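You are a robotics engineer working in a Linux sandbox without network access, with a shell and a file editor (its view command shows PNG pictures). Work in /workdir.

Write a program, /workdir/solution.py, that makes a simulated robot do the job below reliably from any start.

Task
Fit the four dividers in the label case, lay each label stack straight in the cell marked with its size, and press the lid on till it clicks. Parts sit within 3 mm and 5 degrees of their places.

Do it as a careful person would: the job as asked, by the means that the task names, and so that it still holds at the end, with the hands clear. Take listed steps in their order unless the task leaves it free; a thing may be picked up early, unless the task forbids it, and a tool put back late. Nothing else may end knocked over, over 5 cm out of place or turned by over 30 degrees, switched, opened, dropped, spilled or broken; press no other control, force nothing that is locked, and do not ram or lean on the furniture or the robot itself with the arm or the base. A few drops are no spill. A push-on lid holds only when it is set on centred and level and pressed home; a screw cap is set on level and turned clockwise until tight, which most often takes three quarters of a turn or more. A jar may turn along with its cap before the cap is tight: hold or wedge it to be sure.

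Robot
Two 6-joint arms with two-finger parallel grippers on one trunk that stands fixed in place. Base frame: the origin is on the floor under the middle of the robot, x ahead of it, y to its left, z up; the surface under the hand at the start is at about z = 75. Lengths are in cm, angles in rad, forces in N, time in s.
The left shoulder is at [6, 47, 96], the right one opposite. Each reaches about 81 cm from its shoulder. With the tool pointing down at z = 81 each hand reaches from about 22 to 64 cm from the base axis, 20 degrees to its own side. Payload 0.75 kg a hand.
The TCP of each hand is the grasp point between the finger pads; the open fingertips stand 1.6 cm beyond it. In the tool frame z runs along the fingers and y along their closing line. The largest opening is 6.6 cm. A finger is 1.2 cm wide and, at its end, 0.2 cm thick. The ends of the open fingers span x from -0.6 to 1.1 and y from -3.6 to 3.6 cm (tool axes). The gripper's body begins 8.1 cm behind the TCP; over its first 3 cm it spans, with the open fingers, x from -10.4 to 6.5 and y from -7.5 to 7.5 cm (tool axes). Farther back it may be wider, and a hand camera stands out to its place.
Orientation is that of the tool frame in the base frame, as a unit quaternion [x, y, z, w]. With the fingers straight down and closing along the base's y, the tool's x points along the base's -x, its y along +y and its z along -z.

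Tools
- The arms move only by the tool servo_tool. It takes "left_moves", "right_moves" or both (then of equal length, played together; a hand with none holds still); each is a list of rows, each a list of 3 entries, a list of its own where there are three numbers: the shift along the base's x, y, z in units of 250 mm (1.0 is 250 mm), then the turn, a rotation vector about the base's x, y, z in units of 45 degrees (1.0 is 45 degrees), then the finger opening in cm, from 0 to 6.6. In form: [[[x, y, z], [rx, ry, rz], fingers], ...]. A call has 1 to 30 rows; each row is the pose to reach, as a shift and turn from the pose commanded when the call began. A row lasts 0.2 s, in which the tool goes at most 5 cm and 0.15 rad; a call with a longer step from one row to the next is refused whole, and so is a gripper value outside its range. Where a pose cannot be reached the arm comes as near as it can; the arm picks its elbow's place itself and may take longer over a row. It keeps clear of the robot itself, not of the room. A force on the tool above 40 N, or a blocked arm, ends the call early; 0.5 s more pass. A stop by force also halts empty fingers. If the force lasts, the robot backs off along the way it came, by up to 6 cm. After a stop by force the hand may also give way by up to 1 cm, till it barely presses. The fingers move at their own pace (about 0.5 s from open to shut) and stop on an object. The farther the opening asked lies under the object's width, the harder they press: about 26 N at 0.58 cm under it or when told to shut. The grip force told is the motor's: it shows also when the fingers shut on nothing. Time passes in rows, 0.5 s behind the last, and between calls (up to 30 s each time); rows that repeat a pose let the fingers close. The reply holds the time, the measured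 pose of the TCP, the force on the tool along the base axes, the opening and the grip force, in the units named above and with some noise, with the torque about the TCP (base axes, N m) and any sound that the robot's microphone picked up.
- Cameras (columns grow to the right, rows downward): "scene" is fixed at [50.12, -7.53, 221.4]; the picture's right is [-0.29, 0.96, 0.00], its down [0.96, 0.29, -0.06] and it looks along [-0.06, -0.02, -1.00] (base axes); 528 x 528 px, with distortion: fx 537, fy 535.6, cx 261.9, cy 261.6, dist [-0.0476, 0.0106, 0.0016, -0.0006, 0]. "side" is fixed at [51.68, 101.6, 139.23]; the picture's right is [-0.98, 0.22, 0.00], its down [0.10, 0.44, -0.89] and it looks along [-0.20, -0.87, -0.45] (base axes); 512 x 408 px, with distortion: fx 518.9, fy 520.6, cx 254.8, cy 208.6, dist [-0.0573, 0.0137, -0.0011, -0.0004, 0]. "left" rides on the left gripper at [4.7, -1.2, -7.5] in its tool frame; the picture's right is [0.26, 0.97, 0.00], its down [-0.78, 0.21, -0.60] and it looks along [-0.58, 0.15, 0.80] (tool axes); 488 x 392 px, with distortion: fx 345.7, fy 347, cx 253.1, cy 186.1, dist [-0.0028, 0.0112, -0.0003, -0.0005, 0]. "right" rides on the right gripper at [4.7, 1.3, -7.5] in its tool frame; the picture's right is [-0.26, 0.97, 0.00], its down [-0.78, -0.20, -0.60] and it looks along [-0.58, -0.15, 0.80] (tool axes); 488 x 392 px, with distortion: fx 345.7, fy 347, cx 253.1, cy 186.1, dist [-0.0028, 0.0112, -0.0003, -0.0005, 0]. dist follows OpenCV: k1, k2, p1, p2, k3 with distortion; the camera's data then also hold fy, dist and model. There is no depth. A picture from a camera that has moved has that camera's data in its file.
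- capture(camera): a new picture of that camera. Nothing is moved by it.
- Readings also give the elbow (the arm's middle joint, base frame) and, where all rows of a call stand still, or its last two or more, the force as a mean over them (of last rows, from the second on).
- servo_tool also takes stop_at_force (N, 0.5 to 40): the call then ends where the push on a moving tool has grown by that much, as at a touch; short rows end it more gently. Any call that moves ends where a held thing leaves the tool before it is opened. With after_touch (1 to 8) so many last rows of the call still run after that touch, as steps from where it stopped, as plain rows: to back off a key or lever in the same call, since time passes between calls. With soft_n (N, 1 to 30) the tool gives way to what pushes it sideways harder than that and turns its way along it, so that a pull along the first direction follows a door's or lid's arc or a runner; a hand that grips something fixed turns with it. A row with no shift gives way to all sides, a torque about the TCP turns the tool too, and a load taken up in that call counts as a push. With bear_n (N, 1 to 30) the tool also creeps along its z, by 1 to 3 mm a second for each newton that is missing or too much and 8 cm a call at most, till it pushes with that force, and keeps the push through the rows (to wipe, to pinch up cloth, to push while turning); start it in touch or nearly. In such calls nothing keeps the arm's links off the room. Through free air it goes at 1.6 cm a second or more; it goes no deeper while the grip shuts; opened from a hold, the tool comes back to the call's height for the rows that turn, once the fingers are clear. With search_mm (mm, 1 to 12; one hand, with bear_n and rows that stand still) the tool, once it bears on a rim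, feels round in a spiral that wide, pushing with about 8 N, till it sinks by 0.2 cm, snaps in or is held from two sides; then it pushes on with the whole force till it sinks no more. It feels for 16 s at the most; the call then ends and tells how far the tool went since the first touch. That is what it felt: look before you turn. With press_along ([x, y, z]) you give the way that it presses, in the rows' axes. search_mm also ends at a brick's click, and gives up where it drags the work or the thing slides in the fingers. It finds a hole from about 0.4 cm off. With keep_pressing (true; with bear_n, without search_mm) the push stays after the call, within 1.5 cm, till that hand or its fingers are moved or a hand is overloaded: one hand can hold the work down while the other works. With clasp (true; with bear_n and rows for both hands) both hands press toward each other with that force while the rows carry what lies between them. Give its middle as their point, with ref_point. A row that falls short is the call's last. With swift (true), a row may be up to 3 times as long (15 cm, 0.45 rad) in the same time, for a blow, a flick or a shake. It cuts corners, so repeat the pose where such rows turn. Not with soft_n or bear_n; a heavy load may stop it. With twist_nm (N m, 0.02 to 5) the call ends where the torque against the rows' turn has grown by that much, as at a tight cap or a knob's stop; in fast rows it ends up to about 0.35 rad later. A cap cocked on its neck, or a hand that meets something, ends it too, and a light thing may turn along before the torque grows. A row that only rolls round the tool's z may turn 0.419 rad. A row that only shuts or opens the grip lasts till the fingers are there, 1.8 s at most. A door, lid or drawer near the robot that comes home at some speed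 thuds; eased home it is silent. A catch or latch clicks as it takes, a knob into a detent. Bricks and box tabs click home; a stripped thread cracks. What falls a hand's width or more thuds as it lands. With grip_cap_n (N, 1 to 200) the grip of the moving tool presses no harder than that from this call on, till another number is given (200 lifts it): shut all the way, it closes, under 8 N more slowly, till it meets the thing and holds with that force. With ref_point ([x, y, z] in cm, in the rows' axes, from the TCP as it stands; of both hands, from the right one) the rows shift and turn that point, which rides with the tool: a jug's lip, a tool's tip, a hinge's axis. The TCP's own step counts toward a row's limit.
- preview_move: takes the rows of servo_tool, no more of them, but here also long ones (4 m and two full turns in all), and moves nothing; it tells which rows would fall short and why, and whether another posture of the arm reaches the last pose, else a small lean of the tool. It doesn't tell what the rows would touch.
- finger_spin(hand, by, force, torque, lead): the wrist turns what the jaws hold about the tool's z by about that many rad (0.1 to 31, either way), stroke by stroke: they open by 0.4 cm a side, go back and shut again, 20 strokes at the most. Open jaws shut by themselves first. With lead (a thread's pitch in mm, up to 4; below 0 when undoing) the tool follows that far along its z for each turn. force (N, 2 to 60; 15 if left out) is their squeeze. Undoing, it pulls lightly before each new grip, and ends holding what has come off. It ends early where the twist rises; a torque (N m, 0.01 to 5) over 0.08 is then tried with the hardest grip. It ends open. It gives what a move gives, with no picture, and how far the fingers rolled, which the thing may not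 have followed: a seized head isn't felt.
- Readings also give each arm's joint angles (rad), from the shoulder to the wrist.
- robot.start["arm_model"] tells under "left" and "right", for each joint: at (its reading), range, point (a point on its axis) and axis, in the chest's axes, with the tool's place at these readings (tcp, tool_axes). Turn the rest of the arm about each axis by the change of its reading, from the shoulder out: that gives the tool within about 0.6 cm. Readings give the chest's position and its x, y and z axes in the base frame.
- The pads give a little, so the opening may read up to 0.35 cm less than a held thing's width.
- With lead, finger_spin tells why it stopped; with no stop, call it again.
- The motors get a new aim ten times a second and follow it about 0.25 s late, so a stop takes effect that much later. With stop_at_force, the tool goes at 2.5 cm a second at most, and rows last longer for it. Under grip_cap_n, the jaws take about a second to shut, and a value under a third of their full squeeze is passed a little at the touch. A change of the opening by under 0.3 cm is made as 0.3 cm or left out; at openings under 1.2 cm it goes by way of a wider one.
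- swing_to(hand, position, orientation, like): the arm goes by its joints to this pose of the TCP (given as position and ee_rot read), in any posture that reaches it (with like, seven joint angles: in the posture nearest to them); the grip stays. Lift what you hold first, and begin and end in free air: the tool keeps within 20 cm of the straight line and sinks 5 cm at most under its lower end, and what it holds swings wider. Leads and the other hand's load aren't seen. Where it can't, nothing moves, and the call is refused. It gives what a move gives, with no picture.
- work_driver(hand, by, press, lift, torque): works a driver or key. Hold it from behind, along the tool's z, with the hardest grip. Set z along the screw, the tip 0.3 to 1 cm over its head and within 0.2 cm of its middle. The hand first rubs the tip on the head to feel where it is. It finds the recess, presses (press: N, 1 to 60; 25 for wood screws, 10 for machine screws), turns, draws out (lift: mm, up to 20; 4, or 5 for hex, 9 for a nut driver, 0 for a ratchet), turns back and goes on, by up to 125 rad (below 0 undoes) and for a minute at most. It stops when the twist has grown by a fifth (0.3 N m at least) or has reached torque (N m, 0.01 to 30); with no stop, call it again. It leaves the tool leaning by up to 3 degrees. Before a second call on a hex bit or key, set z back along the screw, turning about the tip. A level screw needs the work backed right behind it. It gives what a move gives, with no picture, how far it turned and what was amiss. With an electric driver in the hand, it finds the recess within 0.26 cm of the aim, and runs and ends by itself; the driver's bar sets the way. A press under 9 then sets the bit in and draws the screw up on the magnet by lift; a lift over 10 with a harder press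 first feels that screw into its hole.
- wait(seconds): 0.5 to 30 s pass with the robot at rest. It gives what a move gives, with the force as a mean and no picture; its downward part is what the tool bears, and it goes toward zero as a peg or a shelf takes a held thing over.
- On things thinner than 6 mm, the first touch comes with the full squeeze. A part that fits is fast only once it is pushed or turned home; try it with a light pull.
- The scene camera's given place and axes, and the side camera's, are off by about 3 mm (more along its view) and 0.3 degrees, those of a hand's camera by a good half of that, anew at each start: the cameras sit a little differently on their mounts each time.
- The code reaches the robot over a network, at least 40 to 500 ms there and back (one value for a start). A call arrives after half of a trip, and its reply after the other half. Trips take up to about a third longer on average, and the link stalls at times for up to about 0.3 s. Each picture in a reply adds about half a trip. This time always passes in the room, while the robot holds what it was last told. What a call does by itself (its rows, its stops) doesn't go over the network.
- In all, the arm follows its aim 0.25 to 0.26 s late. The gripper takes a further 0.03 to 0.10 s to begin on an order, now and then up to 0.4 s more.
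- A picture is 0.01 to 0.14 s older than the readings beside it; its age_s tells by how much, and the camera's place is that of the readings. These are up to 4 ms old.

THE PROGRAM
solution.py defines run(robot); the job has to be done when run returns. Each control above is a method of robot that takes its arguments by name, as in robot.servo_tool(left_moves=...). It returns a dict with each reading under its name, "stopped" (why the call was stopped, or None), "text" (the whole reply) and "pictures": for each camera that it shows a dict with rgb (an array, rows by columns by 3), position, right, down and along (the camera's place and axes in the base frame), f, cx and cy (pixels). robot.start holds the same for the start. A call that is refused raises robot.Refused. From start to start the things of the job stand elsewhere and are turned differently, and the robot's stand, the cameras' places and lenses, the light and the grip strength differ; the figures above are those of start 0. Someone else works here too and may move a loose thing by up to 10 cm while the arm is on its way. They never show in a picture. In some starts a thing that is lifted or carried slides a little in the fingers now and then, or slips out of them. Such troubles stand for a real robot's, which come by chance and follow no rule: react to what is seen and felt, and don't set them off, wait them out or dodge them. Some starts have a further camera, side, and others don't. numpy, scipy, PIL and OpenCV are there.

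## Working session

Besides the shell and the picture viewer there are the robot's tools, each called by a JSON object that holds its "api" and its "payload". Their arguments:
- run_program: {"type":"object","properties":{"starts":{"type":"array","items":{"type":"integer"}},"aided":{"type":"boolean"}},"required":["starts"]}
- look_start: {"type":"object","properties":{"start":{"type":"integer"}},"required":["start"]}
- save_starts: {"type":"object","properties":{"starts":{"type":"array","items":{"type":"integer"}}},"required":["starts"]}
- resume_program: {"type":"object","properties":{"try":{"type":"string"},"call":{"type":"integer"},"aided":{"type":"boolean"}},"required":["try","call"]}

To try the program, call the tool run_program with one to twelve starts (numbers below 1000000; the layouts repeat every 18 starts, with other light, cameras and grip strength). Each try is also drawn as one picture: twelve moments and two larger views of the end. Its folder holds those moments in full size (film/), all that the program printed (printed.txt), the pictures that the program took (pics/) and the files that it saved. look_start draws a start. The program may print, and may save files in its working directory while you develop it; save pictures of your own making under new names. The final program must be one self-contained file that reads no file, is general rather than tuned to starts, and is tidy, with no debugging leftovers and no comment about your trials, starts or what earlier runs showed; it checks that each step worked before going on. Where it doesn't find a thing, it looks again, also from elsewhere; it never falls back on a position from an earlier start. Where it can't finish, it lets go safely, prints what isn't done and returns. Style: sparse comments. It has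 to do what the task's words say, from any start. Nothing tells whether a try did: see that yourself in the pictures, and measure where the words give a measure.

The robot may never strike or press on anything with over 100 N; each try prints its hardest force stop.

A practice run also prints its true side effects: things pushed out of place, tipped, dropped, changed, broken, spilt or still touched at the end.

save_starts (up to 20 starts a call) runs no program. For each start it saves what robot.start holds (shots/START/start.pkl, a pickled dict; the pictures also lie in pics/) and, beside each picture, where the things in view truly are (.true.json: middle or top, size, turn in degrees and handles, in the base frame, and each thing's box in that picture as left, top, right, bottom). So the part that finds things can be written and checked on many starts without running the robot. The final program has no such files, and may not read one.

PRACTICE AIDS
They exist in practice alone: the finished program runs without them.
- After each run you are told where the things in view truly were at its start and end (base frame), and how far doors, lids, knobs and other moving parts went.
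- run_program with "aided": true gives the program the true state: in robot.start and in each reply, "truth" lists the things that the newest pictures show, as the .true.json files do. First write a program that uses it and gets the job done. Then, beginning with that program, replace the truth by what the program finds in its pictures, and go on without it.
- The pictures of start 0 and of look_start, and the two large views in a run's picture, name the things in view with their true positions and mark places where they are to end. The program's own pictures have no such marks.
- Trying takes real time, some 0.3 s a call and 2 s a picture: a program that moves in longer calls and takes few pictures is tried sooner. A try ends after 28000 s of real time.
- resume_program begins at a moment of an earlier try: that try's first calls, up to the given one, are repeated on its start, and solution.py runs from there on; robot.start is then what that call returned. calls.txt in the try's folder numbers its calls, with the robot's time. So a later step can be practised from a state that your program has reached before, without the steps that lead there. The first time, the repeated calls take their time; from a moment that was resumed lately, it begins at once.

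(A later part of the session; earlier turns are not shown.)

```bash
cd /workdir && cat runs/028_start3008/log.txt | cut -c1-220 | head -300
```

```text
  t5 c1 l n20 [ 12.1  22.5 100.3] err [0.7 1.5 5.8] [ 1.5 -0.6 -0.2] F [ 1. -4.  1.] g 6.6  
  t5 c1 r n18 [ 11.9 -22.4 100.2] err [-0.7 -1.2  5. ] [-1.2 -0.9  0.2] F [1. 3. 1.] g 6.6  
case 0.81 [ 36.25 -11.75] 0.0
c2 == case 0
  t12 c3 r n9 [ 36.3 -14.   87.6] err [ 0.6 -0.7 -7.4] [-0.7  1.1 -0.2] F [-4. -2.  1.] g 6.6  
  t12 c3 l n25 [26.7  1.6 89.4] err [-1.9 -0.  -9.6] [ 2.1  1.  -0. ] F [-1.  3.  1.] g 6.6  
  fit1 r finge n58 share 0.76 0.62 rms 0.30 sur 2 hue 1.00 
  fit2 r finge n58 share 0.76 0.62 rms 0.30 sur 2 hue 1.00 
  fit3 r finge n58 share 0.76 0.62 rms 0.29 sur 2 hue 1.00 
  fit4 r case n767 share 0.97 0.93 rms 0.28 sur 2 hue 1.00 
  fit5 l finge n58 share 0.73 0.63 rms 0.26 sur 8 hue 1.00 
  fit6 l finge n58 share 0.65 0.50 rms 0.21 sur 6 hue 1.00 
  fit7 l finge n56 share 0.65 0.52 rms 0.25 sur 15 hue 1.00 
  fit8 l finge n58 share 0.73 0.63 rms 0.26 sur 8 hue 1.00 
  fit9 l case n1031 share 0.97 0.95 rms 0.32 sur 1 hue 1.00 
  t22 c6 r n9 [ 30.6 -14.2  84.7] err [-2.5 -1.  -0.1] [0.5 1.5 0.1] F [-3. -3. -1.] g 6.6  
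  t22 c6 l n7 [36.1  4.3 90.2] err [ 0.2  2.1 -1.5] [-0.4  1.5  0.4] F [-4.  4. -0.] g 6.6  
  fit10 r finge n58 share 0.66 0.62 rms 0.26 sur 0 hue 1.00 
  fit11 r case n596 share 0.97 0.94 rms 0.28 sur 1 hue 1.00 
  fit12 l finge n58 share 0.63 0.52 rms 0.22 sur 0 hue 1.00 
  fit13 l case n1041 share 0.93 0.92 rms 0.35 sur 1 hue 1.00 
  t31 c10 l n34 [ 12.2  22.1 100.9] err [ 2.  -2.  11.4] [ 1.2  1.4 -0.5] F [ 1. -4.  1.] g 6.6  
  t31 c10 r n15 [ 12.2 -22.1 100.7] err [1.9 1.8 9. ] [-0.9 -1.3  0.4] F [0. 3. 1.] g 6.6  
rack 0.41 [ 35.5 -56. ] 4.5
lid 0.44 [ 35.   -50.75] 9.0
L 0.73 [41.25 13.  ] -6.0
M 0.67 [29.5 21.5] -6.0
S 0.8 [34.5  5. ] 0.0
XXXL 0.62 [40.75  4.75] -6.0
XXL 0.75 [41.25 21.  ] 6.0
XL 0.79 [28.75  5.5 ] -12.0
6XL 0.78 [35.   13.25] 0.0
5XL 0.76 [29.   13.25] 0.0
4XL 0.7 [35.5  21.25] 6.0
  t34 c12 l n1 [11.8 22.3 99.7] err [-1.8 -0.4 -0.1] [ 0.2 -0.1 -0.4] F [ 1. -3.  2.] g 6.6  
  t34 c12 r n1 [ 12.  -22.3  99.8] err [ 0.3 -0.2  0.8] [ 0.1 -0.1 -0.2] F [1. 3. 1.] g 6.6  
lid 0.45 [ 35.25 -51.  ] 9.0
  t35 c14 l n1 [11.9 22.3 99.7] err [-1.  -0.  -0.4] [ 0.1 -0.2 -0.3] F [ 1. -2.  1.] g 6.6  
  t35 c14 r n1 [ 12.  -22.3  99.4] err [-0.2 -0.1 -3.3] [-0.5  0.3  0.2] F [0. 2. 1.] g 6.6  
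  t43 c16 l n34 [ 41.9  19.2 102.5] err [ 1.5 -1.1 -9.5] [1.6 1.  0.4] F [-4.  4. -2.] g 6.6  
  fit14 l finge n58 share 0.88 0.81 rms 0.25 sur 0 hue 1.00 
lid 0.27 [44.5 -1. ] 27.0
  t52 c19 l n34 [ 12.1  22.4 100.7] err [0.7 1.1 9. ] [1.4 1.3 0.3] F [ 1. -3.  1.] g 6.6  
  t52 c19 r n1 [ 12.  -22.4 100.1] err [ 0.1 -0.7  3.3] [ 0.6 -0.1  0.2] F [ 1.  1. -2.] g 6.6  
  t61 c21 r n34 [ 41.2 -15.5 102.7] err [  1.2   2.4 -10.2] [-1.5  1.2 -0.4] F [-5. -5. -3.] g 6.6  
  fit15 r finge n58 share 0.72 0.61 rms 0.21 sur 0 hue 1.00 
lid 0.26 [24.25  5.25] -30.0
  t70 c24 l n1 [11.9 22.3 99.8] err [-0.8  0.2  0.1] [-0.   0.3 -0.2] F [ 1. -1.  1.] g 6.6  
  t70 c24 r n34 [ 11.9 -22.5 100.7] err [-1.2 -1.6  9.3] [-1.   1.8 -0.3] F [2. 4. 1.] g 6.6  
  t78 c26 r n37 [ 42.  -44.6 103.1] err [ 0.6  1.4 -6.8] [-0.6  1.6 -0.2] F [-4. -0. -2.] g 6.6  
lid 0.53 [ 35.75 -52.  ] 0.0
c27 == long divider 0
  t81 c28 r n6 [ 34.2 -49.1  88.7] err [-0.5 -0.9  7.7] [ 0.2 -0.7 -0.4] F [ 4. -0. -1.] g 6.6  
  t81 c28 l n7 [33.5 28.  91. ] err [-4.8 -0.3 -5.7] [0.3 1.  0.1] F [ 0. -0.  3.] g 6.6  
  fit16 r long +3 n365 share 0.26 0.24 rms 0.42 sur 14 hue 1.00 FAIL
  fit17 r long +3 n367 share 0.23 0.16 rms 0.36 sur 15 hue 1.00 FAIL
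  fit18 r long +3 n367 share 0.23 0.23 rms 0.38 sur 14 hue 1.00 FAIL
  fit19 r long +3 n358 share 0.27 0.24 rms 0.39 sur 14 hue 1.00 FAIL
  fit20 r long +3 n332 share 0.28 0.25 rms 0.37 sur 7 hue 1.00 FAIL
  fit21 r long +3 n337 share 0.23 0.08 rms 0.38 sur 7 hue 1.00 FAIL
  fit22 r long +3 n333 share 0.25 0.14 rms 0.54 sur 10 hue 1.00 FAIL
  fit23 r long +3 n341 share 0.28 0.24 rms 0.61 sur 8 hue 1.00 FAIL
long divider: the long divider is not where it was
  (trouble at call 29 )
c29 == long divider 1
  t93 c31 l n9 [ 12.2  22.2 100.3] err [ 2.2 -1.   5.5] [-0.9 -1.  -0.4] F [ 0. -1. -1.] g 6.6  
  t93 c31 r n45 [ 12.1 -22.5  99.6] err [ 0.7 -1.7 -1. ] [-0.4  0.7  0.3] F [-0.  0. -3.] g 6.6  
case 0.81 [ 36.5  -11.75] 0.0
rack 0.41 [24.   50.75] 3.0
  t101 c33 r n30 [15.   9.9 86.7] err [ -1.8  -0.6 -13.1] [-1.9  0.3 -0.7] F [-2. -9. -1.] g 6.6  
  t101 c33 l n7 [33.7 28.2 90.7] err [-2.6  1.1 -8.5] [ 0.8  1.3 -0.1] F [0. 0. 1.] g 6.6  
  fit24 r long +3 n48 share 0.04 0.04 rms 0.06 sur 0 hue 1.00 FAIL
  fit25 r long +3 n46 share 0.04 0.05 rms 0.32 sur 0 hue 1.00 FAIL
  fit26 r long +3 n47 share 0.04 0.04 rms 0.06 sur 0 hue 1.00 FAIL
  fit27 r long +3 n49 share 0.04 0.04 rms 0.49 sur 0 hue 1.00 FAIL
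  fit28 r long +3 n47 share 0.04 0.04 rms 0.06 sur 0 hue 1.00 FAIL
  fit29 r long +3 n47 share 0.04 0.04 rms 0.07 sur 0 hue 1.00 FAIL
long divider: the long divider is not where it was
  (trouble at call 34 )
c34 == long divider 2
  t110 c36 l n9 [ 12.1  22.2 100.3] err [ 1.5 -1.4  6. ] [-0.4 -1.2 -0.5] F [ 0. -1. -2.] g 6.6  
  t110 c36 r n33 [ 12.2 -22.2 101.1] err [ 2.2  0.7 13.4] [-1.7  0.5  0.7] F [1. 4. 2.] g 6.6  
case 0.8 [ 36.5  -11.75] 0.0
rack 0.45 [ 35.25 -56.  ] 4.5
  t121 c39 r n43 [ 33.6 -48.7  87.6] err [-4.2  3.  -3.8] [-0.2  1.2 -0.5] F [1. 0. 3.] g 6.6  
  t121 c39 l n7 [34.2 28.4 90.9] err [ 2.1  2.6 -6.7] [0.4 1.5 0.1] F [-0. -2.  0.] g 6.6  
  fit30 r long +3 n356 share 0.22 0.20 rms 0.33 sur 16 hue 1.00 FAIL
  fit31 r long +3 n347 share 0.21 0.11 rms 0.36 sur 15 hue 1.00 FAIL
  fit32 r long +3 n362 share 0.20 0.19 rms 0.29 sur 15 hue 1.00 FAIL
  fit33 r long +3 n347 share 0.26 0.24 rms 0.39 sur 16 hue 1.00 FAIL
  fit34 r long +3 n306 share 0.30 0.25 rms 0.57 sur 15 hue 1.00 FAIL
  fit35 r long +3 n322 share 0.24 0.19 rms 0.40 sur 7 hue 1.00 FAIL
  fit36 r long +3 n316 share 0.37 0.35 rms 0.42 sur 13 hue 1.00 
  fit37 r long +3 n313 share 0.22 0.12 rms 0.33 sur 10 hue 1.00 FAIL
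  side true-est [-1.91  4.17]
  t127 c41 r n21 [ 35.8 -34.6  83.5] err [ 0.3 -2.8 -0.4] [-2.   1.3  0.7] F [1. 1. 1.] g 6.6  
  t127 c41 l n1 [34.  28.2 92.2] err [ 0.1 -3.8  6.3] [-0.1 -1.1 -0. ] F [ 3. -1. -0.] g 6.6  
  fit38 r long +3 n171 share 0.44 0.37 rms 0.26 sur 1 hue 1.00 
  fit39 r long +3 n160 share 0.49 0.47 rms 0.29 sur 3 hue 1.00 
  fit40 r long +3 n169 share 0.45 0.42 rms 0.30 sur 1 hue 1.00 
  fit41 r long +3 n151 share 0.51 0.49 rms 0.31 sur 6 hue 1.00 
  fit42 r long +3 n200 share 0.64 0.62 rms 0.30 sur 6 hue 1.00 
  fit43 r long +3 n186 share 0.48 0.45 rms 0.30 sur 2 hue 1.00 
  fit44 r long +3 n200 share 0.60 0.40 rms 0.31 sur 6 hue 1.00 
  fit45 r long +3 n170 share 0.47 0.44 rms 0.29 sur 1 hue 1.00 
  t132 c43 r n5 [ 34.9 -38.1  80.1] err [0.6 0.6 0.8] [ 0.1  0.5 -0. ] F [ 1. -0.  2.] g 6.6  
  pick true-est [-0.71  3.99]
  t133 c44 r n1 [ 34.7 -38.3  79. ] err [-1.3 -0.9 -0.9] [ 0.3 -0.4 -0. ] F [ 1. -0.  1.] g 2.04  
  t134 c45 r n3 [ 34.9 -38.3  77.5] err [ 0.  -0.9  0.2] [ 0.1  0.2 -0.1] F [-3. -2.  2.] g 2.04  
  t136 c46 r n1 [ 34.9 -38.2  77.5] err [0. 0. 0.] [0. 0. 0.] F [-3. -1.  4.] g 0.23  
  t137 c47 r n5 [ 35.1 -38.1  80.7] err [2.1 1.  2.1] [-0.  -0.4 -0.1] F [-0. -0. -3.] g 0.23  
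  t141 c48 r n16 [ 37.6 -10.4  82.8] err [-4.  -0.1 -7.6] [-2.2  0.9  0.2] F [-3. -3.  1.] g 0.23  
  fit46 r case n289 share 0.96 0.92 rms 0.29 sur 3 hue 1.00 
  held [ 1.82  1.72  5.34  1.11 -6.71  0.69] true [-15.95   5.17   0.  ] -85 0
  t143 c50 r n5 [ 38.5 -10.9  79.9] err [ 2.6 -1.5  0.6] [-0.1 -0.2 -0.3] F [1. 1. 2.] g 0.23  
  t145 c51 r n3 [ 38.3 -10.8  78.9] err [-0.3 -1.2  0.7] [ 0.1 -0.1 -0.2] F [ 1. -0.  1.] g 0.23  
  t147 c53 r n1 [ 37.4 -11.3  77.6] err [-1.3 -0.2 -1.1] [ 0.2 -0.   0.2] F [2. 1. 4.] g 0.24  
  fit47 r case n196 share 0.97 0.92 rms 0.29 sur 1 hue 1.00 
  rest [-0.87  0.95 -1.07  1.27  0.65  0.71]
  gauged [ 0.58  1.95  1.27  1.21 -9.01  0.81] true [-15.95   5.17   0.  ] -85 0
  t149 c55 r n5 [ 38.3 -11.3  78.3] err [ 0.8 -2.1  1.3] [0.3 0.1 0.2] F [-3. -3.  1.] g 0.23  
  t150 c56 r n5 [ 38.2 -12.2  78.3] err [0.1 1.4 1.2] [ 0.3 -0.  -0.3] F [ 4.  3. -4.] g 0.23  
  fit48 r case n203 share 0.95 0.91 rms 0.29 sur 0 hue 0.96 
  pushed [-0.17  0.99  1.87 -0.03 -9.38 -0.39] true [-15.95   5.17   0.  ] -85 0
  case went -0.03 0.3
  t152 c58 r n2 [ 38.3 -12.5  78.2] err [0.4 1.2 1.2] [-0.1 -0.3 -0.1] F [ 5.  3. -3.] g 0.23  
  fit49 r case n200 share 0.93 0.86 rms 0.27 sur 1 hue 0.95 
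  pushed [-0.23  0.94  1.88 -0.25 -9.   -0.13] true [-15.95   5.17   0.  ] -85 0
  case went 0.0 0.66
  t153 c60 r n2 [ 38.1 -12.9  78. ] err [-1.3  0.4  0.1] [ 0.   0.1 -0.1] F [ 4.  4. -2.] g 0.23  
  fit50 r case n180 share 0.94 0.90 rms 0.23 sur 0 hue 0.96 
  pushed [-0.3   1.12  1.76  0.11 -9.02  0.04] true [-15.95   5.17   0.  ] -85 0
  case went -0.01 1.1
  t155 c62 r n2 [ 38.2 -13.3  78.1] err [0.6 1.2 1.2] [ 0.1 -0.2 -0.2] F [ 4.  3. -3.] g 0.23  
  fit51 r case n179 share 0.91 0.86 rms 0.25 sur 0 hue 0.91 
  pushed [-0.25  0.94  1.87 -0.26 -9.14 -0.19] true [-15.95   5.17   0.  ] -85 0
  case went 0.02 1.48
  t156 c64 r n2 [ 38.1 -13.6  78. ] err [-1.2  1.5  1.3] [ 0.2 -0.3  0.1] F [ 4.  4. -3.] g 0.23  
  fit52 r case n182 share 0.93 0.90 rms 0.24 sur 0 hue 0.91 
  pushed [-0.17  1.13  1.89 -0.24 -9.16  0.01] true [-15.95   5.17   0.  ] -85 0
  case went -0.02 1.77
  t158 c66 r n3 [ 38.  -14.1  77.8] err [-2.4  0.  -0.5] [ 0.2  0.1 -0.2] F [0. 1. 1.] g 0.23  
  fit53 r case n176 share 0.94 0.91 rms 0.22 sur 3 hue 1.00 
  pushed [ 0.12  1.24  1.7   0.21 -9.15  0.26] true [-15.45   5.18   0.  ] -85 0
  case went -0.47 1.81
  t160 c68 r n2 [ 38.1 -12.6  82.1] err [-0.7  1.6 -0.9] [-0.1 -0.2 -0.2] F [ 0. -0. -4.] g 0.23  
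  fit54 r case n283 share 0.96 0.93 rms 0.26 sur 8 hue 0.98 
  held [ 1.8   1.05  5.98 -0.24 -9.16  0.08] true [-15.29   4.92   0.  ] -84 0
  t162 c70 r n6 [ 38.1 -13.   78.4] err [-0.8 -0.6 -1.5] [0.1 0.3 0.3] F [0. 0. 3.] g 0.23  
  t163 c71 r n2 [ 38.1 -12.9  77.7] err [-0.3  0.5  2. ] [ 0.1 -0.4 -0.2] F [1. 1. 2.] g 0.23  
  t165 c73 r n1 [ 38.  -13.   77.4] err [ 0.  -0.   0.1] [-0. -0. -0.] F [-1. -2.  9.] g 0.23  
  fit55 r case n183 share 0.95 0.91 rms 0.25 sur 1 hue 0.95 
  rest [-0.02  0.13 -0.02 -0.01 -0.09 -0.19]
  gauged [ 1.42  1.13  1.4   0.01 -9.01 -0.19] true [-15.29   4.92   0.  ] -84 0
  t167 c75 r n4 [ 38.3 -13.6  78. ] err [ 1.7 -0.   1.8] [-0.  -0.1 -0.4] F [ 4.  3. -3.] g 0.23  
  t168 c76 r n2 [ 38.  -13.6  77.7] err [-1.3 -0.7 -0.9] [-0.1 -0.1  0. ] F [0. 0. 0.] g 0.23  
  t170 c77 r n5 [ 38.  -14.6  77.9] err [-0.6  1.3  1. ] [ 0.2 -0.2  0.2] F [ 3.  2. -4.] g 0.23  
  fit56 r case n173 share 0.93 0.91 rms 0.23 sur 1 hue 0.91 
  pushed [ 0.14  1.07  1.85 -0.1  -9.15  0.38] true [-14.99   4.93   0.  ] -84 0
  case went -0.36 -0.01
  t172 c79 r n5 [ 39.1 -14.   79. ] err [ 0.1  0.4 -0.5] [ 0.1 -0.1  0.1] F [-4. -4.  1.] g 0.23  
  t173 c80 r n5 [ 39.  -15.1  79.2] err [0.1 1.9 1.9] [-0.1  0.1  0.2] F [ 4.  4. -2.] g 0.23  
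  fit57 r case n184 share 0.95 0.92 rms 0.23 sur 5 hue 1.00 
  pushed [ 0.23  0.06  2.87  0.18 -2.17  0.82] true [-14.49   4.95   0.  ] -84 0
  case went -0.58 -0.28
    trim 1 [0.05] -0.0
  t177 c83 r n7 [ 39.  -15.2  78.6] err [-0.2  0.7  0.7] [-0.  -0.4  0.4] F [-4. -3.  3.] g 0.23  
  fit58 r case n151 share 0.95 0.93 rms 0.21 sur 4 hue 1.00 
  level [ 0.01  0.04  2.24 -0.32  0.03  0.93] true [-14.33   4.7    0.  ] -83 0
    trim 2 [0.01] -0.07
  t181 c87 r n4 [ 39.  -15.2  78.4] err [0.2 0.2 2.8] [ 0.3 -0.2 -0.1] F [ 1. -0.  4.] g 0.24  
    trim 1 [0.05] 0.02
    trim 1 [-0.1] -0.36
    trim 1 [0.06] 0.19
  t186 c92 r n3 [ 39.2 -15.1  77.9] err [1.4 0.4 2.1] [-0.1 -0.1 -0.2] F [-4. -3.  4.] g 0.23  
  t187 c93 r n3 [ 39.1 -15.1  77.6] err [0.6 0.5 2.7] [ 0.2 -0.2 -0.2] F [ 0. -0.  3.] g 0.24  
  t189 c94 r n3 [ 39.2 -15.1  77.5] err [1.8 1.2 6.4] [ 0.3 -0.6 -0.3] F [-2. -4. 13.] g 0.23  
  t190 c95 r n4 [ 39.3 -14.9  77.4] err [ 3.3  3.  10.9] [ 0.8 -0.9 -0.5] F [-5. -6. 19.] g 0.24  
  down [ 0.33 -0.34  1.02 -0.84 -0.86 -0.46] [-5.  -6.  18.8]
long divider: it sticks above its place
  (trouble at call 95 )
c95 == long divider 3
  t192 c96 r n6 [ 39.5 -14.9  81.5] err [1.5 0.1 0.8] [-0.2 -0.3 -0.4] F [ 0.  1. -3.] g 0.23  
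  t195 c97 l n8 [ 12.2  22.1 100.2] err [ 2.1 -1.8  4.6] [-0.2 -0.6 -0.2] F [ 1. -1. -2.] g 6.6  
  t195 c97 r n14 [ 12.2 -22.1 100.5] err [1.8 1.9 8. ] [ 1.  -0.5  0.7] F [ 1.  3. -0.] g 0.23  
  t204 c99 r n35 [ 34.6 -47.1 104.1] err [ 0.   2.7 -4.3] [-0.2  1.3 -0.1] F [-3. -2. -2.] g 0.23  
case 0.22 [ 31.25 -17.5 ] 30.0
rack 0.46 [ 35.75 -60.25] 3.0
  t214 c102 l n1 [12.1 22.4 99.3] err [ 0.8  0.7 -4.2] [ 0.9 -0.3 -0. ] F [-0.  1.  1.] g 6.6  
  t214 c102 r n36 [ 12.2 -22.6 100.2] err [ 1.8 -2.5  4.7] [-0.5  1.2 -0.4] F [0. 4. 2.] g 0.23  
  t222 c104 r n35 [ 36.3 -22.9 101.7] err [-1.7  0.5 -8.1] [-1.8  1.  -0.3] F [-3. -2. -1.] g 0.23  
case 0.2 [ 30.25 -27.  ] 30.0
  t231 c107 l n1 [ 12.   22.2 100.2] err [ 0.2 -1.1  4.4] [-0.8  0.  -0.1] F [-0. -0. -2.] g 6.6  
  t231 c107 r n35 [ 12.  -22.3 100.5] err [ 0.  -0.   7.7] [-1.4  1.8 -0.1] F [1. 4. 1.] g 0.23  
case 0.79 [ 36.5  -12.75] -3.0
  t235 c109 r n11 [ 37.3 -13.7  81.4] err [-7.1 -3.9 -8. ] [-0.1  0.9  0.1] F [ 1. -0.  1.] g 0.23  
  fit59 r case n263 share 0.96 0.94 rms 0.29 sur 3 hue 0.99 
  held [ 1.45  1.96  5.29  0.83 -8.82 -1.04] true [-14.4    5.15   0.  ] -84 0
  t237 c111 r n5 [ 38.6 -13.6  78.5] err [ 2.4  1.  -0.5] [-0.5  0.2 -0.1] F [-4. -3.  2.] g 0.23  
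  t238 c112 r n3 [ 38.5 -13.6  77.8] err [1.5 0.8 2.4] [ 0.2 -0.4 -0. ] F [1. 2. 3.] g 0.24  
  t240 c114 r n1 [ 38.3 -13.9  77.2] err [ 0.4 -0.  -0.1] [ 0.2 -0.  -0.2] F [2. 1. 2.] g 0.23  
  fit60 r case n182 share 0.95 0.89 rms 0.29 sur 1 hue 0.96 
  rest [-0.24 -0.   -0.18  0.2  -0.41 -0.55]
  gauged [ 1.2   1.    1.36  0.24 -9.01 -0.53] true [-14.4    5.15   0.  ] -84 0
  t242 c116 r n3 [ 38.4 -14.2  77.7] err [1.8 0.8 0.7] [ 0.2 -0.2 -0. ] F [ 4.  2. -3.] g 0.23  
  t243 c117 r n1 [ 38.2 -14.3  77.7] err [-0.5 -0.6  0.5] [ 0.4 -0.1 -0.2] F [ 4.  3. -2.] g 0.23  
  t244 c118 r n4 [ 38.1 -15.3  77.7] err [-1.4  1.   0.1] [ 0.1  0.1 -0. ] F [ 2.  2. -2.] g 0.23  
  fit61 r case n170 share 0.93 0.91 rms 0.21 sur 0 hue 0.93 
  pushed [-0.13  1.13  1.76  0.12 -9.08  0.11] true [-14.2    5.16   0.  ] -84 0
  case went -0.13 0.28
  t247 c120 r n5 [ 39.3 -14.8  78.8] err [ 0.8  0.2 -0.6] [ 0.1  0.3 -0. ] F [-4. -3.  1.] g 0.23  
  t248 c121 r n5 [ 39.1 -15.7  78.9] err [-0.8  2.7  1.2] [ 0.2 -0.2  0.7] F [ 4.  5. -3.] g 0.23  
  fit62 r case n169 share 0.94 0.92 rms 0.24 sur 3 hue 1.00 
  pushed [ 0.24  0.16  2.82 -0.06 -2.44  0.98] true [-13.8    5.17   0.  ] -84 0
  case went -0.5 -0.29
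    trim 1 [0.03] 0.18
  t253 c125 r n6 [ 39.2 -15.8  78.5] err [-0.1  1.7  1.2] [ 0.  -0.5  0.3] F [-4. -3.  2.] g 0.23  
  fit63 r case n157 share 0.97 0.96 rms 0.25 sur 3 hue 1.00 
  level [ 0.04 -0.03  2.28 -0.41 -0.03 -0.01] true [-13.7    5.07   0.  ] -84 0
    trim 0 [0.03] 0.01
  t254 c127 r n3 [ 39.3 -15.7  78.1] err [1.8 1.8 2.1] [ 0.2 -0.6  0.2] F [-2. -2.  5.] g 0.24  
    trim 1 [0.05] 0.23
    trim 1 [-0.19] -0.23
    trim 0 [0.01] -0.23
  t260 c132 r n3 [ 39.2 -15.8  77.6] err [ 0.9 -0.1  0.8] [-0.2 -0.   0.2] F [ 0. -0.  4.] g 0.24  
  t261 c133 r n2 [ 39.2 -15.8  77.4] err [ 1.  -0.1  2.5] [-0.2 -0.   0.3] F [ 0. -1.  7.] g 0.23  
  t262 c134 r n2 [ 39.3 -15.7  77.3] err [2.  1.2 6. ] [ 0.3 -0.5  0.1] F [-1. -2. 17.] g 0.23  
  t263 c135 r n4 [ 39.4 -15.6  77.3] err [ 2.9  2.2 11.7] [ 0.9 -1.1  0. ] F [-5. -5. 20.] g 0.24  
  down [ 0.25 -0.3   1.1  -1.07 -0.92  0.01] [-5.4 -4.6 20.3]
long divider: it sticks above its place
  (trouble at call 135 )
c135 == long divider 4
  t265 c136 r n6 [ 39.2 -15.4  81.3] err [-2.1  1.4  0.7] [-0.1 -0.3  0.4] F [-1. -1. -3.] g 0.23  
  t268 c137 l n1 [11.9 22.4 99.3] err [-0.8  0.9 -4.1] [ 0.6  0.4 -0. ] F [0. 1. 2.] g 6.6  
  t268 c137 r n13 [ 12.6 -22.2 100.5] err [6.3 1.1 7.8] [ 0.5 -0.9  0.2] F [1. 4. 0.] g 0.23  
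case 0.79 [ 36.75 -13.25] 0.0
rack 0.43 [ 35.   -55.25] 3.0
  t273 c139 r n11 [ 38.  -14.   81.2] err [-3.5 -3.4 -8.6] [-0.8  1.  -0.3] F [0. 1. 2.] g 0.23  
  fit64 r case n261 share 0.96 0.91 rms 0.28 sur 3 hue 0.99 
  held [ 1.57  1.45  5.21  1.07 -8.26  1.42] true [-14.     5.26   0.  ] -84 0
  t275 c141 r n4 [ 38.2 -14.1  78.3] err [-1.6  0.7 -0.2] [0.2 0.4 0.4] F [ 1. -0.  3.] g 0.23  
  t276 c142 r n2 [ 38.3 -14.   77.4] err [-0.7  1.2  0.9] [ 0.4 -0.  -0. ] F [-0.  1.  4.] g 0.23  
  t278 c144 r n1 [ 38.3 -14.2  77.2] err [-0.   0.   0.1] [ 0.   0.  -0.1] F [1. 0. 6.] g 0.23  
  fit65 r case n181 share 0.95 0.91 rms 0.28 sur 1 hue 0.97 
  rest [-0.06  0.04 -0.11 -0.12  0.04 -0.53]
  gauged [ 1.38  1.04  1.39 -0.08 -9.01 -0.54] true [-14.     5.26   0.  ] -84 0
  t280 c146 r n4 [ 38.5 -14.8  77.7] err [ 1.  -1.3  1.7] [ 0.1 -0.4 -0.3] F [ 3.  3. -4.] g 0.23  
  t281 c147 r n4 [ 38.3 -15.7  77.6] err [-0.1  1.9  0.5] [0.1 0.1 0. ] F [ 4.  3. -4.] g 0.23  
  fit66 r case n160 share 0.95 0.92 rms 0.29 sur 0 hue 0.90 
  pushed [-0.14  1.    1.78  0.1  -9.13  0.04] true [-13.9    5.27   0.  ] -84 0
  case went -0.01 0.29
  t283 c149 r n2 [ 38.3 -16.   77.5] err [-0.3  2.3  0. ] [-0.   0.1  0.2] F [ 4.  3. -3.] g 0.23  
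  fit67 r case n159 share 0.94 0.93 rms 0.24 sur 1 hue 0.91 
  pushed [ 0.14  1.06  1.77  0.11 -8.97  0.38] true [-13.7    5.27   0.  ] -84 0
  case went -0.27 0.29
  t285 c151 r n5 [ 39.2 -15.3  78.5] err [-1.7  2.  -2.4] [-0.1  0.2  0.2] F [-3. -2.  1.] g 0.23  
  t286 c152 r n2 [ 39.4 -15.5  78.7] err [ 0.4 -0.7  0.4] [-0.1  0.2  0.1] F [ 3.  2. -2.] g 0.23  
  t287 c153 r n4 [ 39.4 -16.2  78.9] err [0.7 4.1 2.3] [ 0.1 -0.2  0. ] F [ 4.  4. -2.] g 0.23  
  missed [-0.13 -0.05  2.93 -0.16 -2.39  0.05] true [-13.45   5.32   0.  ] -85 0
  t288 c154 r n4 [ 39.3 -15.5  78.7] err [-0.5 -0.3 -0. ] [-0.1  0.  -0.1] F [-2. -2.  1.] g 0.23  
  fit68 r case n183 share 0.97 0.94 rms 0.28 sur 32 hue 1.00 
  t291 c156 r n6 [ 39.2 -16.4  78.9] err [1.  4.4 2.2] [ 0.4 -0.5  0.2] F [ 3.  3. -3.] g 0.23  
  missed [-0.1  -0.08  2.93 -0.45 -2.65  0.18] true [-13.3    5.45   0.  ] -86 0
  t292 c157 r n4 [ 39.1 -15.6  78.7] err [-0.5  0.2  0. ] [ 0.3 -0.3  0.2] F [-3. -2.  2.] g 0.23  
  fit69 r case n165 share 0.54 0.03 rms 0.39 sur 3 hue 0.84 FAIL
  fit70 r case n185 share 0.95 0.91 rms 0.26 sur 36 hue 1.00 
  t294 c159 r n6 [ 39.1 -16.8  79. ] err [0.5 3.1 2.7] [ 0.1 -0.1  0.1] F [ 5.  4. -3.] g 0.23  
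  missed [-0.24 -0.04  2.96 -0.15 -2.31  0.07] true [-13.05   5.48   0.  ] -88 0
  t296 c160 r n4 [ 39.  -16.   78.7] err [-1.1 -0.9 -0.3] [-0.1  0.3 -0. ] F [-3. -3.  1.] g 0.23  
  fit71 r case n162 share 0.55 0.03 rms 0.32 sur 4 hue 0.83 FAIL
  fit72 r case n162 share 0.55 0.03 rms 0.32 sur 4 hue 0.83 FAIL
  fit73 r case n186 share 0.95 0.90 rms 0.24 sur 1 hue 1.00 
  t301 c162 r n6 [ 39.2 -17.2  78.9] err [2.6 3.9 2.4] [ 0.2 -0.2 -0. ] F [ 4.  4. -3.] g 0.23  
  missed [-0.16 -0.27  2.94 -0.25 -2.49 -0.04] true [-12.95   5.28   0.  ] -88 0
  t303 c163 r n4 [ 39.2 -16.3  78.8] err [2.1 1.1 1.1] [-0.   0.1  0. ] F [-4. -2.  2.] g 0.23  
  t304 c164 r n2 [ 39.1 -16.3  78.9] err [0.7 0.7 2.1] [ 0.  -0.3 -0. ] F [ 5.  3. -2.] g 0.23  
  t305 c165 r n2 [ 39.  -16.4  78.6] err [ 0.5 -0.3 -1.3] [-0.3 -0.1 -0.1] F [-0.  0.  2.] g 0.23  
  t306 c166 r n2 [ 39.1 -16.3  78.9] err [0.7 0.4 1.5] [ 0.  -0.2 -0.2] F [ 3.  4. -3.] g 0.23  
  fit74 r case n173 share 0.53 0.03 rms 0.37 sur 3 hue 0.84 FAIL
  fit75 r case n173 share 0.53 0.03 rms 0.38 sur 3 hue 0.84 FAIL
  fit76 r case n198 share 0.96 0.93 rms 0.24 sur 1 hue 1.00 
  t311 c168 r n5 [ 38.8 -17.7  78.8] err [-1.6  3.4  0.6] [0.5 0.  0.3] F [ 4.  4. -3.] g 0.23  
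  fit77 r case n168 share 0.95 0.92 rms 0.26 sur 6 hue 1.00 
  pushed [ 0.24  0.07  2.78  0.03 -2.7  -0.51] true [-12.71   5.4    0.  ] -90 0
  case went -0.41 -0.29
    trim 1 [-0.04] -0.16
  t315 c172 r n5 [ 38.9 -17.8  78.3] err [-0.5  0.6  0.3] [ 0.6 -0.1  0.4] F [-4. -3.  4.] g 0.23  
  fit78 r case n145 share 0.94 0.92 rms 0.19 sur 3 hue 1.00 
  level [-0.02  0.12  2.21 -0.07 -0.56  0.46] true [-12.71   5.4    0.  ] -90 0
    trim 1 [-0.05] -0.18
  t318 c175 r n3 [ 39.  -17.7  78. ] err [0.3 0.7 1.6] [0.7 0.1 0.1] F [-2. -2.  4.] g 0.23  
    trim 1 [0.04] 0.08
    trim 1 [0.07] 0.07
    trim 1 [0.05] -0.11
  t324 c181 r n2 [ 39.1 -17.8  77.6] err [ 1.  -0.5  2.4] [0.3 0.1 0. ] F [-1. -2.  4.] g 0.23  
  t325 c182 r n2 [ 39.2 -17.7  77.3] err [1.9 0.3 2.6] [ 0.4 -0.1  0.1] F [-1. -2.  7.] g 0.23  
  t326 c183 r n3 [ 39.2 -17.7  77.2] err [2.4 1.1 6.4] [ 0.8 -0.4 -0. ] F [-1. -3. 16.] g 0.23  
  t328 c184 r n4 [ 39.5 -17.4  77.2] err [ 5.1  4.  12.3] [ 1.3 -1.2 -0. ] F [-5. -6. 21.] g 0.23  
  down [ 0.4  -0.53  1.16 -1.2  -1.26 -0.  ] [-5.2 -5.9 21.3]
long divider: it sticks above its place
```

```bash
cd /workdir && cat runs/028_start3008/printed.txt | head -60; ls runs/028_start3008/pics | head -30; cat src/a_base.py
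```

```text
000_left.json
000_left.png
000_right.json
000_right.png
000_scene.json
000_scene.png
000_side.json
000_side.png
003_scene.json
003_scene.png
006_right.json
006_right.png
007_left.json
007_left.png
011_right.json
011_right.png
012_left.json
012_left.png
016_scene.json
016_scene.png
018_scene.json
018_scene.png
023_left.json
023_left.png
030_right.json
030_right.png
037_right.json
037_right.png
039_right.json
039_right.png
"""Fits the dividers, the label stacks and the lid of the label case. Lengths in cm."""
import contextlib
import itertools

import cv2
import numpy as np
from scipy.optimize import linear_sum_assignment
from scipy.spatial.transform import Rotation

X, Y, Z = np.eye(3)
NONE = np.zeros(3)
DEG = np.pi / 180
SIGNS = (-1, 1)
YAWS = np.arange(-30, 31, 3) * DEG

TABLE = 75.0
TRAY_FLOOR = TABLE + 0.4
CASE = np.array([15.6, 18.6, 3.0])
WALL, CASE_FLOOR, DEPTH = 0.3, 0.4, 2.6
PITCH = np.array([5.1, 6.1])
STACK = np.array([2.7, 4.8, 2.3])
BAND = 3.2
LONG, SHORT, THICK, HIGH = 17.9, 14.9, 0.3, 2.0
RACK_PITCH = 3.5
RACK, TRAY = np.array([20.0, 38.0]), np.array([20.0, 26.0])
LID = np.array([16.3, 19.3, 0.8])
HANDLE = np.array([1.35, 4.85, 3.22])
LID_SEAT = 2.38

# size: colour of its band and mark, and its cell
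SIZES = {
    'L': ((45, 90, 185), (1, -1)), 'M': ((50, 140, 65), (1, 0)), 'S': ((235, 205, 45), (1, 1)),
    'XXXL': ((115, 65, 165), (0, -1)), 'XXL': ((230, 125, 40), (0, 0)), 'XL': ((205, 50, 48), (0, 1)),
    '6XL': ((230, 230, 230), (-1, -1)), '5XL': ((55, 160, 165), (-1, 0)), '4XL': ((235, 160, 190), (-1, 1)),
}
DARK, SLATE, GREY, PALE, WHITE = (50, 50, 52), (90, 96, 108), (130, 132, 135), (185, 190, 190), (215, 220, 222)
BEIGE, SAND, BROWN, MILKY = (175, 168, 145), (160, 141, 103), (120, 101, 73), (150, 156, 168)


class Trouble(Exception):
    """A step did not work out."""


# ---------------------------------------------------------------- geometry

def turn(vector):
    return Rotation.from_rotvec(vector).as_matrix()


def pose(position=NONE, rotation=np.eye(3)):
    T = np.eye(4)
    T[:3, :3], T[:3, 3] = rotation, position
    return T


def flat(x, y, z, yaw=0.0):
    return pose((x, y, z), turn(Z * yaw))


def yaw_of(T):
    return np.arctan2(T[1, 0], T[0, 0])


def inv(T):
    return pose(-T[:3, :3].T @ T[:3, 3], T[:3, :3].T)


def apply(T, points):
    return np.asarray(points, float) @ T[:3, :3].T + T[:3, 3]


def twist(x):
    return pose(x[:3], turn(x[3:]))


def shifted(T, x):
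    """T moved by x[:3] and turned about its own origin by x[3:], both in the outer axes."""
    return pose(T[:3, 3] + x[:3], turn(x[3:]) @ T[:3, :3])


def raised(T, height):
    return pose(Z * height) @ T


def diff(A, B):
    return np.r_[A[:3, 3] - B[:3, 3], Rotation.from_matrix(A[:3, :3] @ B[:3, :3].T).as_rotvec()]


def spread(shift, angle):
    return np.r_[np.ones(3) * shift, np.ones(3) * angle * DEG]


def on_table(shift, angle):
    return np.array([shift, shift, 0.02, 0.1 * DEG, 0.1 * DEG, angle * DEG])


# ---------------------------------------------------------------- shapes

def edge(a, b, out, inner, outer, seen=NONE, unseen=NONE):
    """Points on an edge that shows while the face `seen` looks at the eye and the face `unseen` does not."""
    a, b = np.array(a, float), np.array(b, float)
    length = np.linalg.norm(b - a)
    count = int(np.clip(length / 0.2, 2, 8 + length * 1.5))
    return [np.r_[a + (b - a) * (k + 0.5) / count, (b - a) / length, out, inner, outer, seen, unseen, count ** -0.6]
            for k in range(count)]


def frame(centre, size, inner, outer, sign=1):
    """The four edges of a level rectangle."""
    rows = []
    for (u, v), s in itertools.product(((X, Y), (Y, X)), SIGNS):
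        middle, half = centre + s * u * (u[:2] @ size[:2]) / 2, v * (v[:2] @ size[:2] / 2 - 0.15)
        rows += edge(middle - half, middle + half, s * sign * u, inner, outer)
    return rows


def outline(box, colour, ground, skip=lambda u, v: False):
    """The edges of a box that can be its silhouette."""
    centre, size = box
    rows = []
    for (i, j), s, t in itertools.product(itertools.permutations(range(3), 2), SIGNS, SIGNS):
        u, v, w = s * np.eye(3)[i], t * np.eye(3)[j], np.eye(3)[3 - i - j]
        middle, half = centre + (u + v) * size / 2, w * np.maximum(size / 2 - 0.12, size / 5)
        if not skip(u, v):
            rows += edge(middle - half, middle + half, u + v, colour, ground, u, v)
    return rows


def block(x, y, bottom, size):
    return np.array([x, y, bottom + size[2] / 2]), np.array(size, float)


class Shape:
    """Edges, the shares of them that a fit must find, boxes that hide things, and a sketch from above."""

    def __init__(self, edges, least, boxes=(), sketch=()):
        rows = np.array(edges)
        self.point, self.along, self.out, self.inner, self.outer, self.seen, self.unseen = np.hsplit(rows[:, :21], 7)
        self.weight, self.least, self.boxes, self.sketch = rows[:, 21], least, boxes, sketch


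def case_shape():
    edges = frame(Z * CASE[2], CASE, WHITE, DARK) + frame(Z * CASE[2], CASE - 2 * WALL, WHITE, GREY, -1)
    edges += outline(block(0, 0, 0, CASE), GREY, DARK, lambda u, v: u[2] + v[2] > 0)
    sketch = [(0, 0, *(CASE[:2] + 2), DARK), (0, 0, *CASE[:2], PALE)]
    for colour, cell in SIZES.values():
        x, y = PITCH * cell
        mark = np.array([x, y, CASE_FLOOR + 0.07])
        edges += frame(mark, (3.59, 4.59), GREY, PALE)
        if np.ptp(colour):
            edges += frame(mark, (3.4, 4.4), colour, [np.mean(colour)] * 3)
        sketch.append((x, y, 3.6, 4.6, colour))
    boxes = []
    for s in SIGNS:
        boxes += [block(s * (CASE[0] - WALL) / 2, 0, 0, (WALL, CASE[1], CASE[2])),
                  block(0, s * (CASE[1] - WALL) / 2, 0, (CASE[0], WALL, CASE[2]))]
        for t in SIGNS:
            boxes += [block(s * 7.3, t * PITCH[1] / 2, CASE_FLOOR, (0.4, 0.9, 1.9)),
                      block(s * PITCH[0] / 2, t * 8.8, CASE_FLOOR, (0.9, 0.4, 1.9))]
    return Shape(edges, (0.6, 0.42), boxes, sketch)


def stack_shape(colour):
    width, length, height = STACK
    end = (length - BAND) / 2
    edges = outline(block(0, 0, 0, (width, BAND, height)), colour, GREY, lambda u, v: u[1] or v[1] or u[2] + v[2] < 1)
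    for s in SIGNS:
        edges += outline(block(0, s * (length - end) / 2, 0, (width - 0.06, end, height - 0.03)), DARK, GREY,
                         lambda u, v: s * (u[1] + v[1]) < 0 or u[2] + v[2] < 0)
        y = s * BAND / 2
        edges += edge((-1.2, y, height), (1.2, y, height), s * Y, colour, DARK, Z)
        for t in SIGNS:
            edges += edge((t * width / 2, y, 0.8), (t * width / 2, y, height - 0.2), s * Y, colour, DARK, t * X)
    sketch = [(0, 0, width + 2.4, length + 2, GREY), (0, 0, width, length, DARK), (0, 0, width, BAND, PALE)]
    return Shape(edges, (0.45, 0), [block(0, 0, 0, STACK)], sketch)


def band_shape(colour):
    """A stack in a hand or a cell, where only the top of its band stands out."""
    edges = frame(Z * STACK[2], (STACK[0] + 0.05, BAND + 0.03), colour, 0.3 * np.array(colour))
    shadow = block(0, 0, 0, (4.2, 5.2, 0.3))
    return Shape(edges, (0.5, 0), [block(0, 0, 0, STACK), shadow])


def divider_shape(length):
    box = block(0, 0, 0, (length, THICK, HIGH))
    edges = outline(box, DARK, BEIGE, lambda u, v: not (u[0] or v[0]))
    notch, half = PITCH[1] / 2 if length == LONG else PITCH[0] / 2, length / 2 - 0.15
    for (a, b), s in itertools.product(((-half, -notch - 0.5), (0.5 - notch, notch - 0.5), (notch + 0.5, half)), SIGNS):
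        y = s * THICK / 2
        edges += edge((a, y, HIGH), (b, y, HIGH), s * Y + Z, SLATE, SAND, Z, s * Y)
        edges += edge((a, y, HIGH), (b, y, HIGH), s * Y - Z, SLATE, BROWN, Z, -s * Y)
        edges += edge((a, y, 0), (b, y, 0), s * Y - Z, DARK, BEIGE, s * Y, -Z)
    return Shape(edges, (0.35, 0), [box])


def lid_shape(ground):
    cap = block(0, 0, 0, LID)
    handle = block(0, 0, LID[2], HANDLE - Z * LID[2])
    edges = outline(handle, DARK, PALE) + outline(cap, DARK, GREY, lambda u, v: v[2] >= 0)
    for u, s in itertools.product((X, Y), SIGNS):
        middle, half = (s * u / 2 + Z) * LID, (X + Y - u) * (LID / 2 - 0.4)
        edges += edge(middle - half, middle + half, s * u - Z, MILKY, DARK, Z, -s * u)
        edges += edge(middle - half, middle + half, s * u + Z, MILKY, ground, Z, s * u)
    return Shape(edges, (0.45, 0), [cap, handle], [(0, 0, 11, 14, PALE), (0, 0, *HANDLE[:2], SLATE)])


def fingers_shape(gap):
    edges = []
    for s in SIGNS:
        front, back = np.array([0.79, s * gap / 2, 1.75]), np.array([-0.19, s * (gap / 2 - 0.01), 1.74])
        outer, rise, fall = front + s * 0.175 * Y, np.array([0.199, s * 0.441, -1]), np.array([-0.365, s * 0.101, -1])
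        edges += edge(front + 0.15 * (back - front), front + 0.85 * (back - front), -s * Y, DARK, PALE)
        edges += edge(outer + 0.2 * rise, outer + 3 * rise, (1, s * 0.5, 0.5), DARK, PALE)
        edges += edge(back + 0.2 * fall, back + 4 * fall, -s * Y, DARK, PALE)
    return Shape(edges, (0.55, 0))


def finger_hulls(gap):
    hulls = []
    for s in SIGNS:
        hulls.append([(x + dx * d, s * (gap / 2 + y + dy * d), 1.75 - d)
                      for d in (0, 7.5) for x, dx in ((0.79, 0.2), (-0.19, -0.365)) for y, dy in ((0, 0.1), (0.18, 0.44))])
        hulls.append([(x, s * (gap / 2 + y), z)
                      for x, z in ((2.25, -3.85), (2.8, -4.4), (3.1, -6.5), (0, -6.5), (0, -4)) for y in (0.58, 3.4)])
    return hulls


BODY_HULLS = [list(itertools.product(*ranges)) for ranges in (
    ((-3.5, 3.5), (-7.5, 7.5), (-12, -6)), ((-10.4, 6.5), (-2.8, 2.8), (-14, -7.5)), ((-4, 4), (-4, 4), (-24, -10)))]
```

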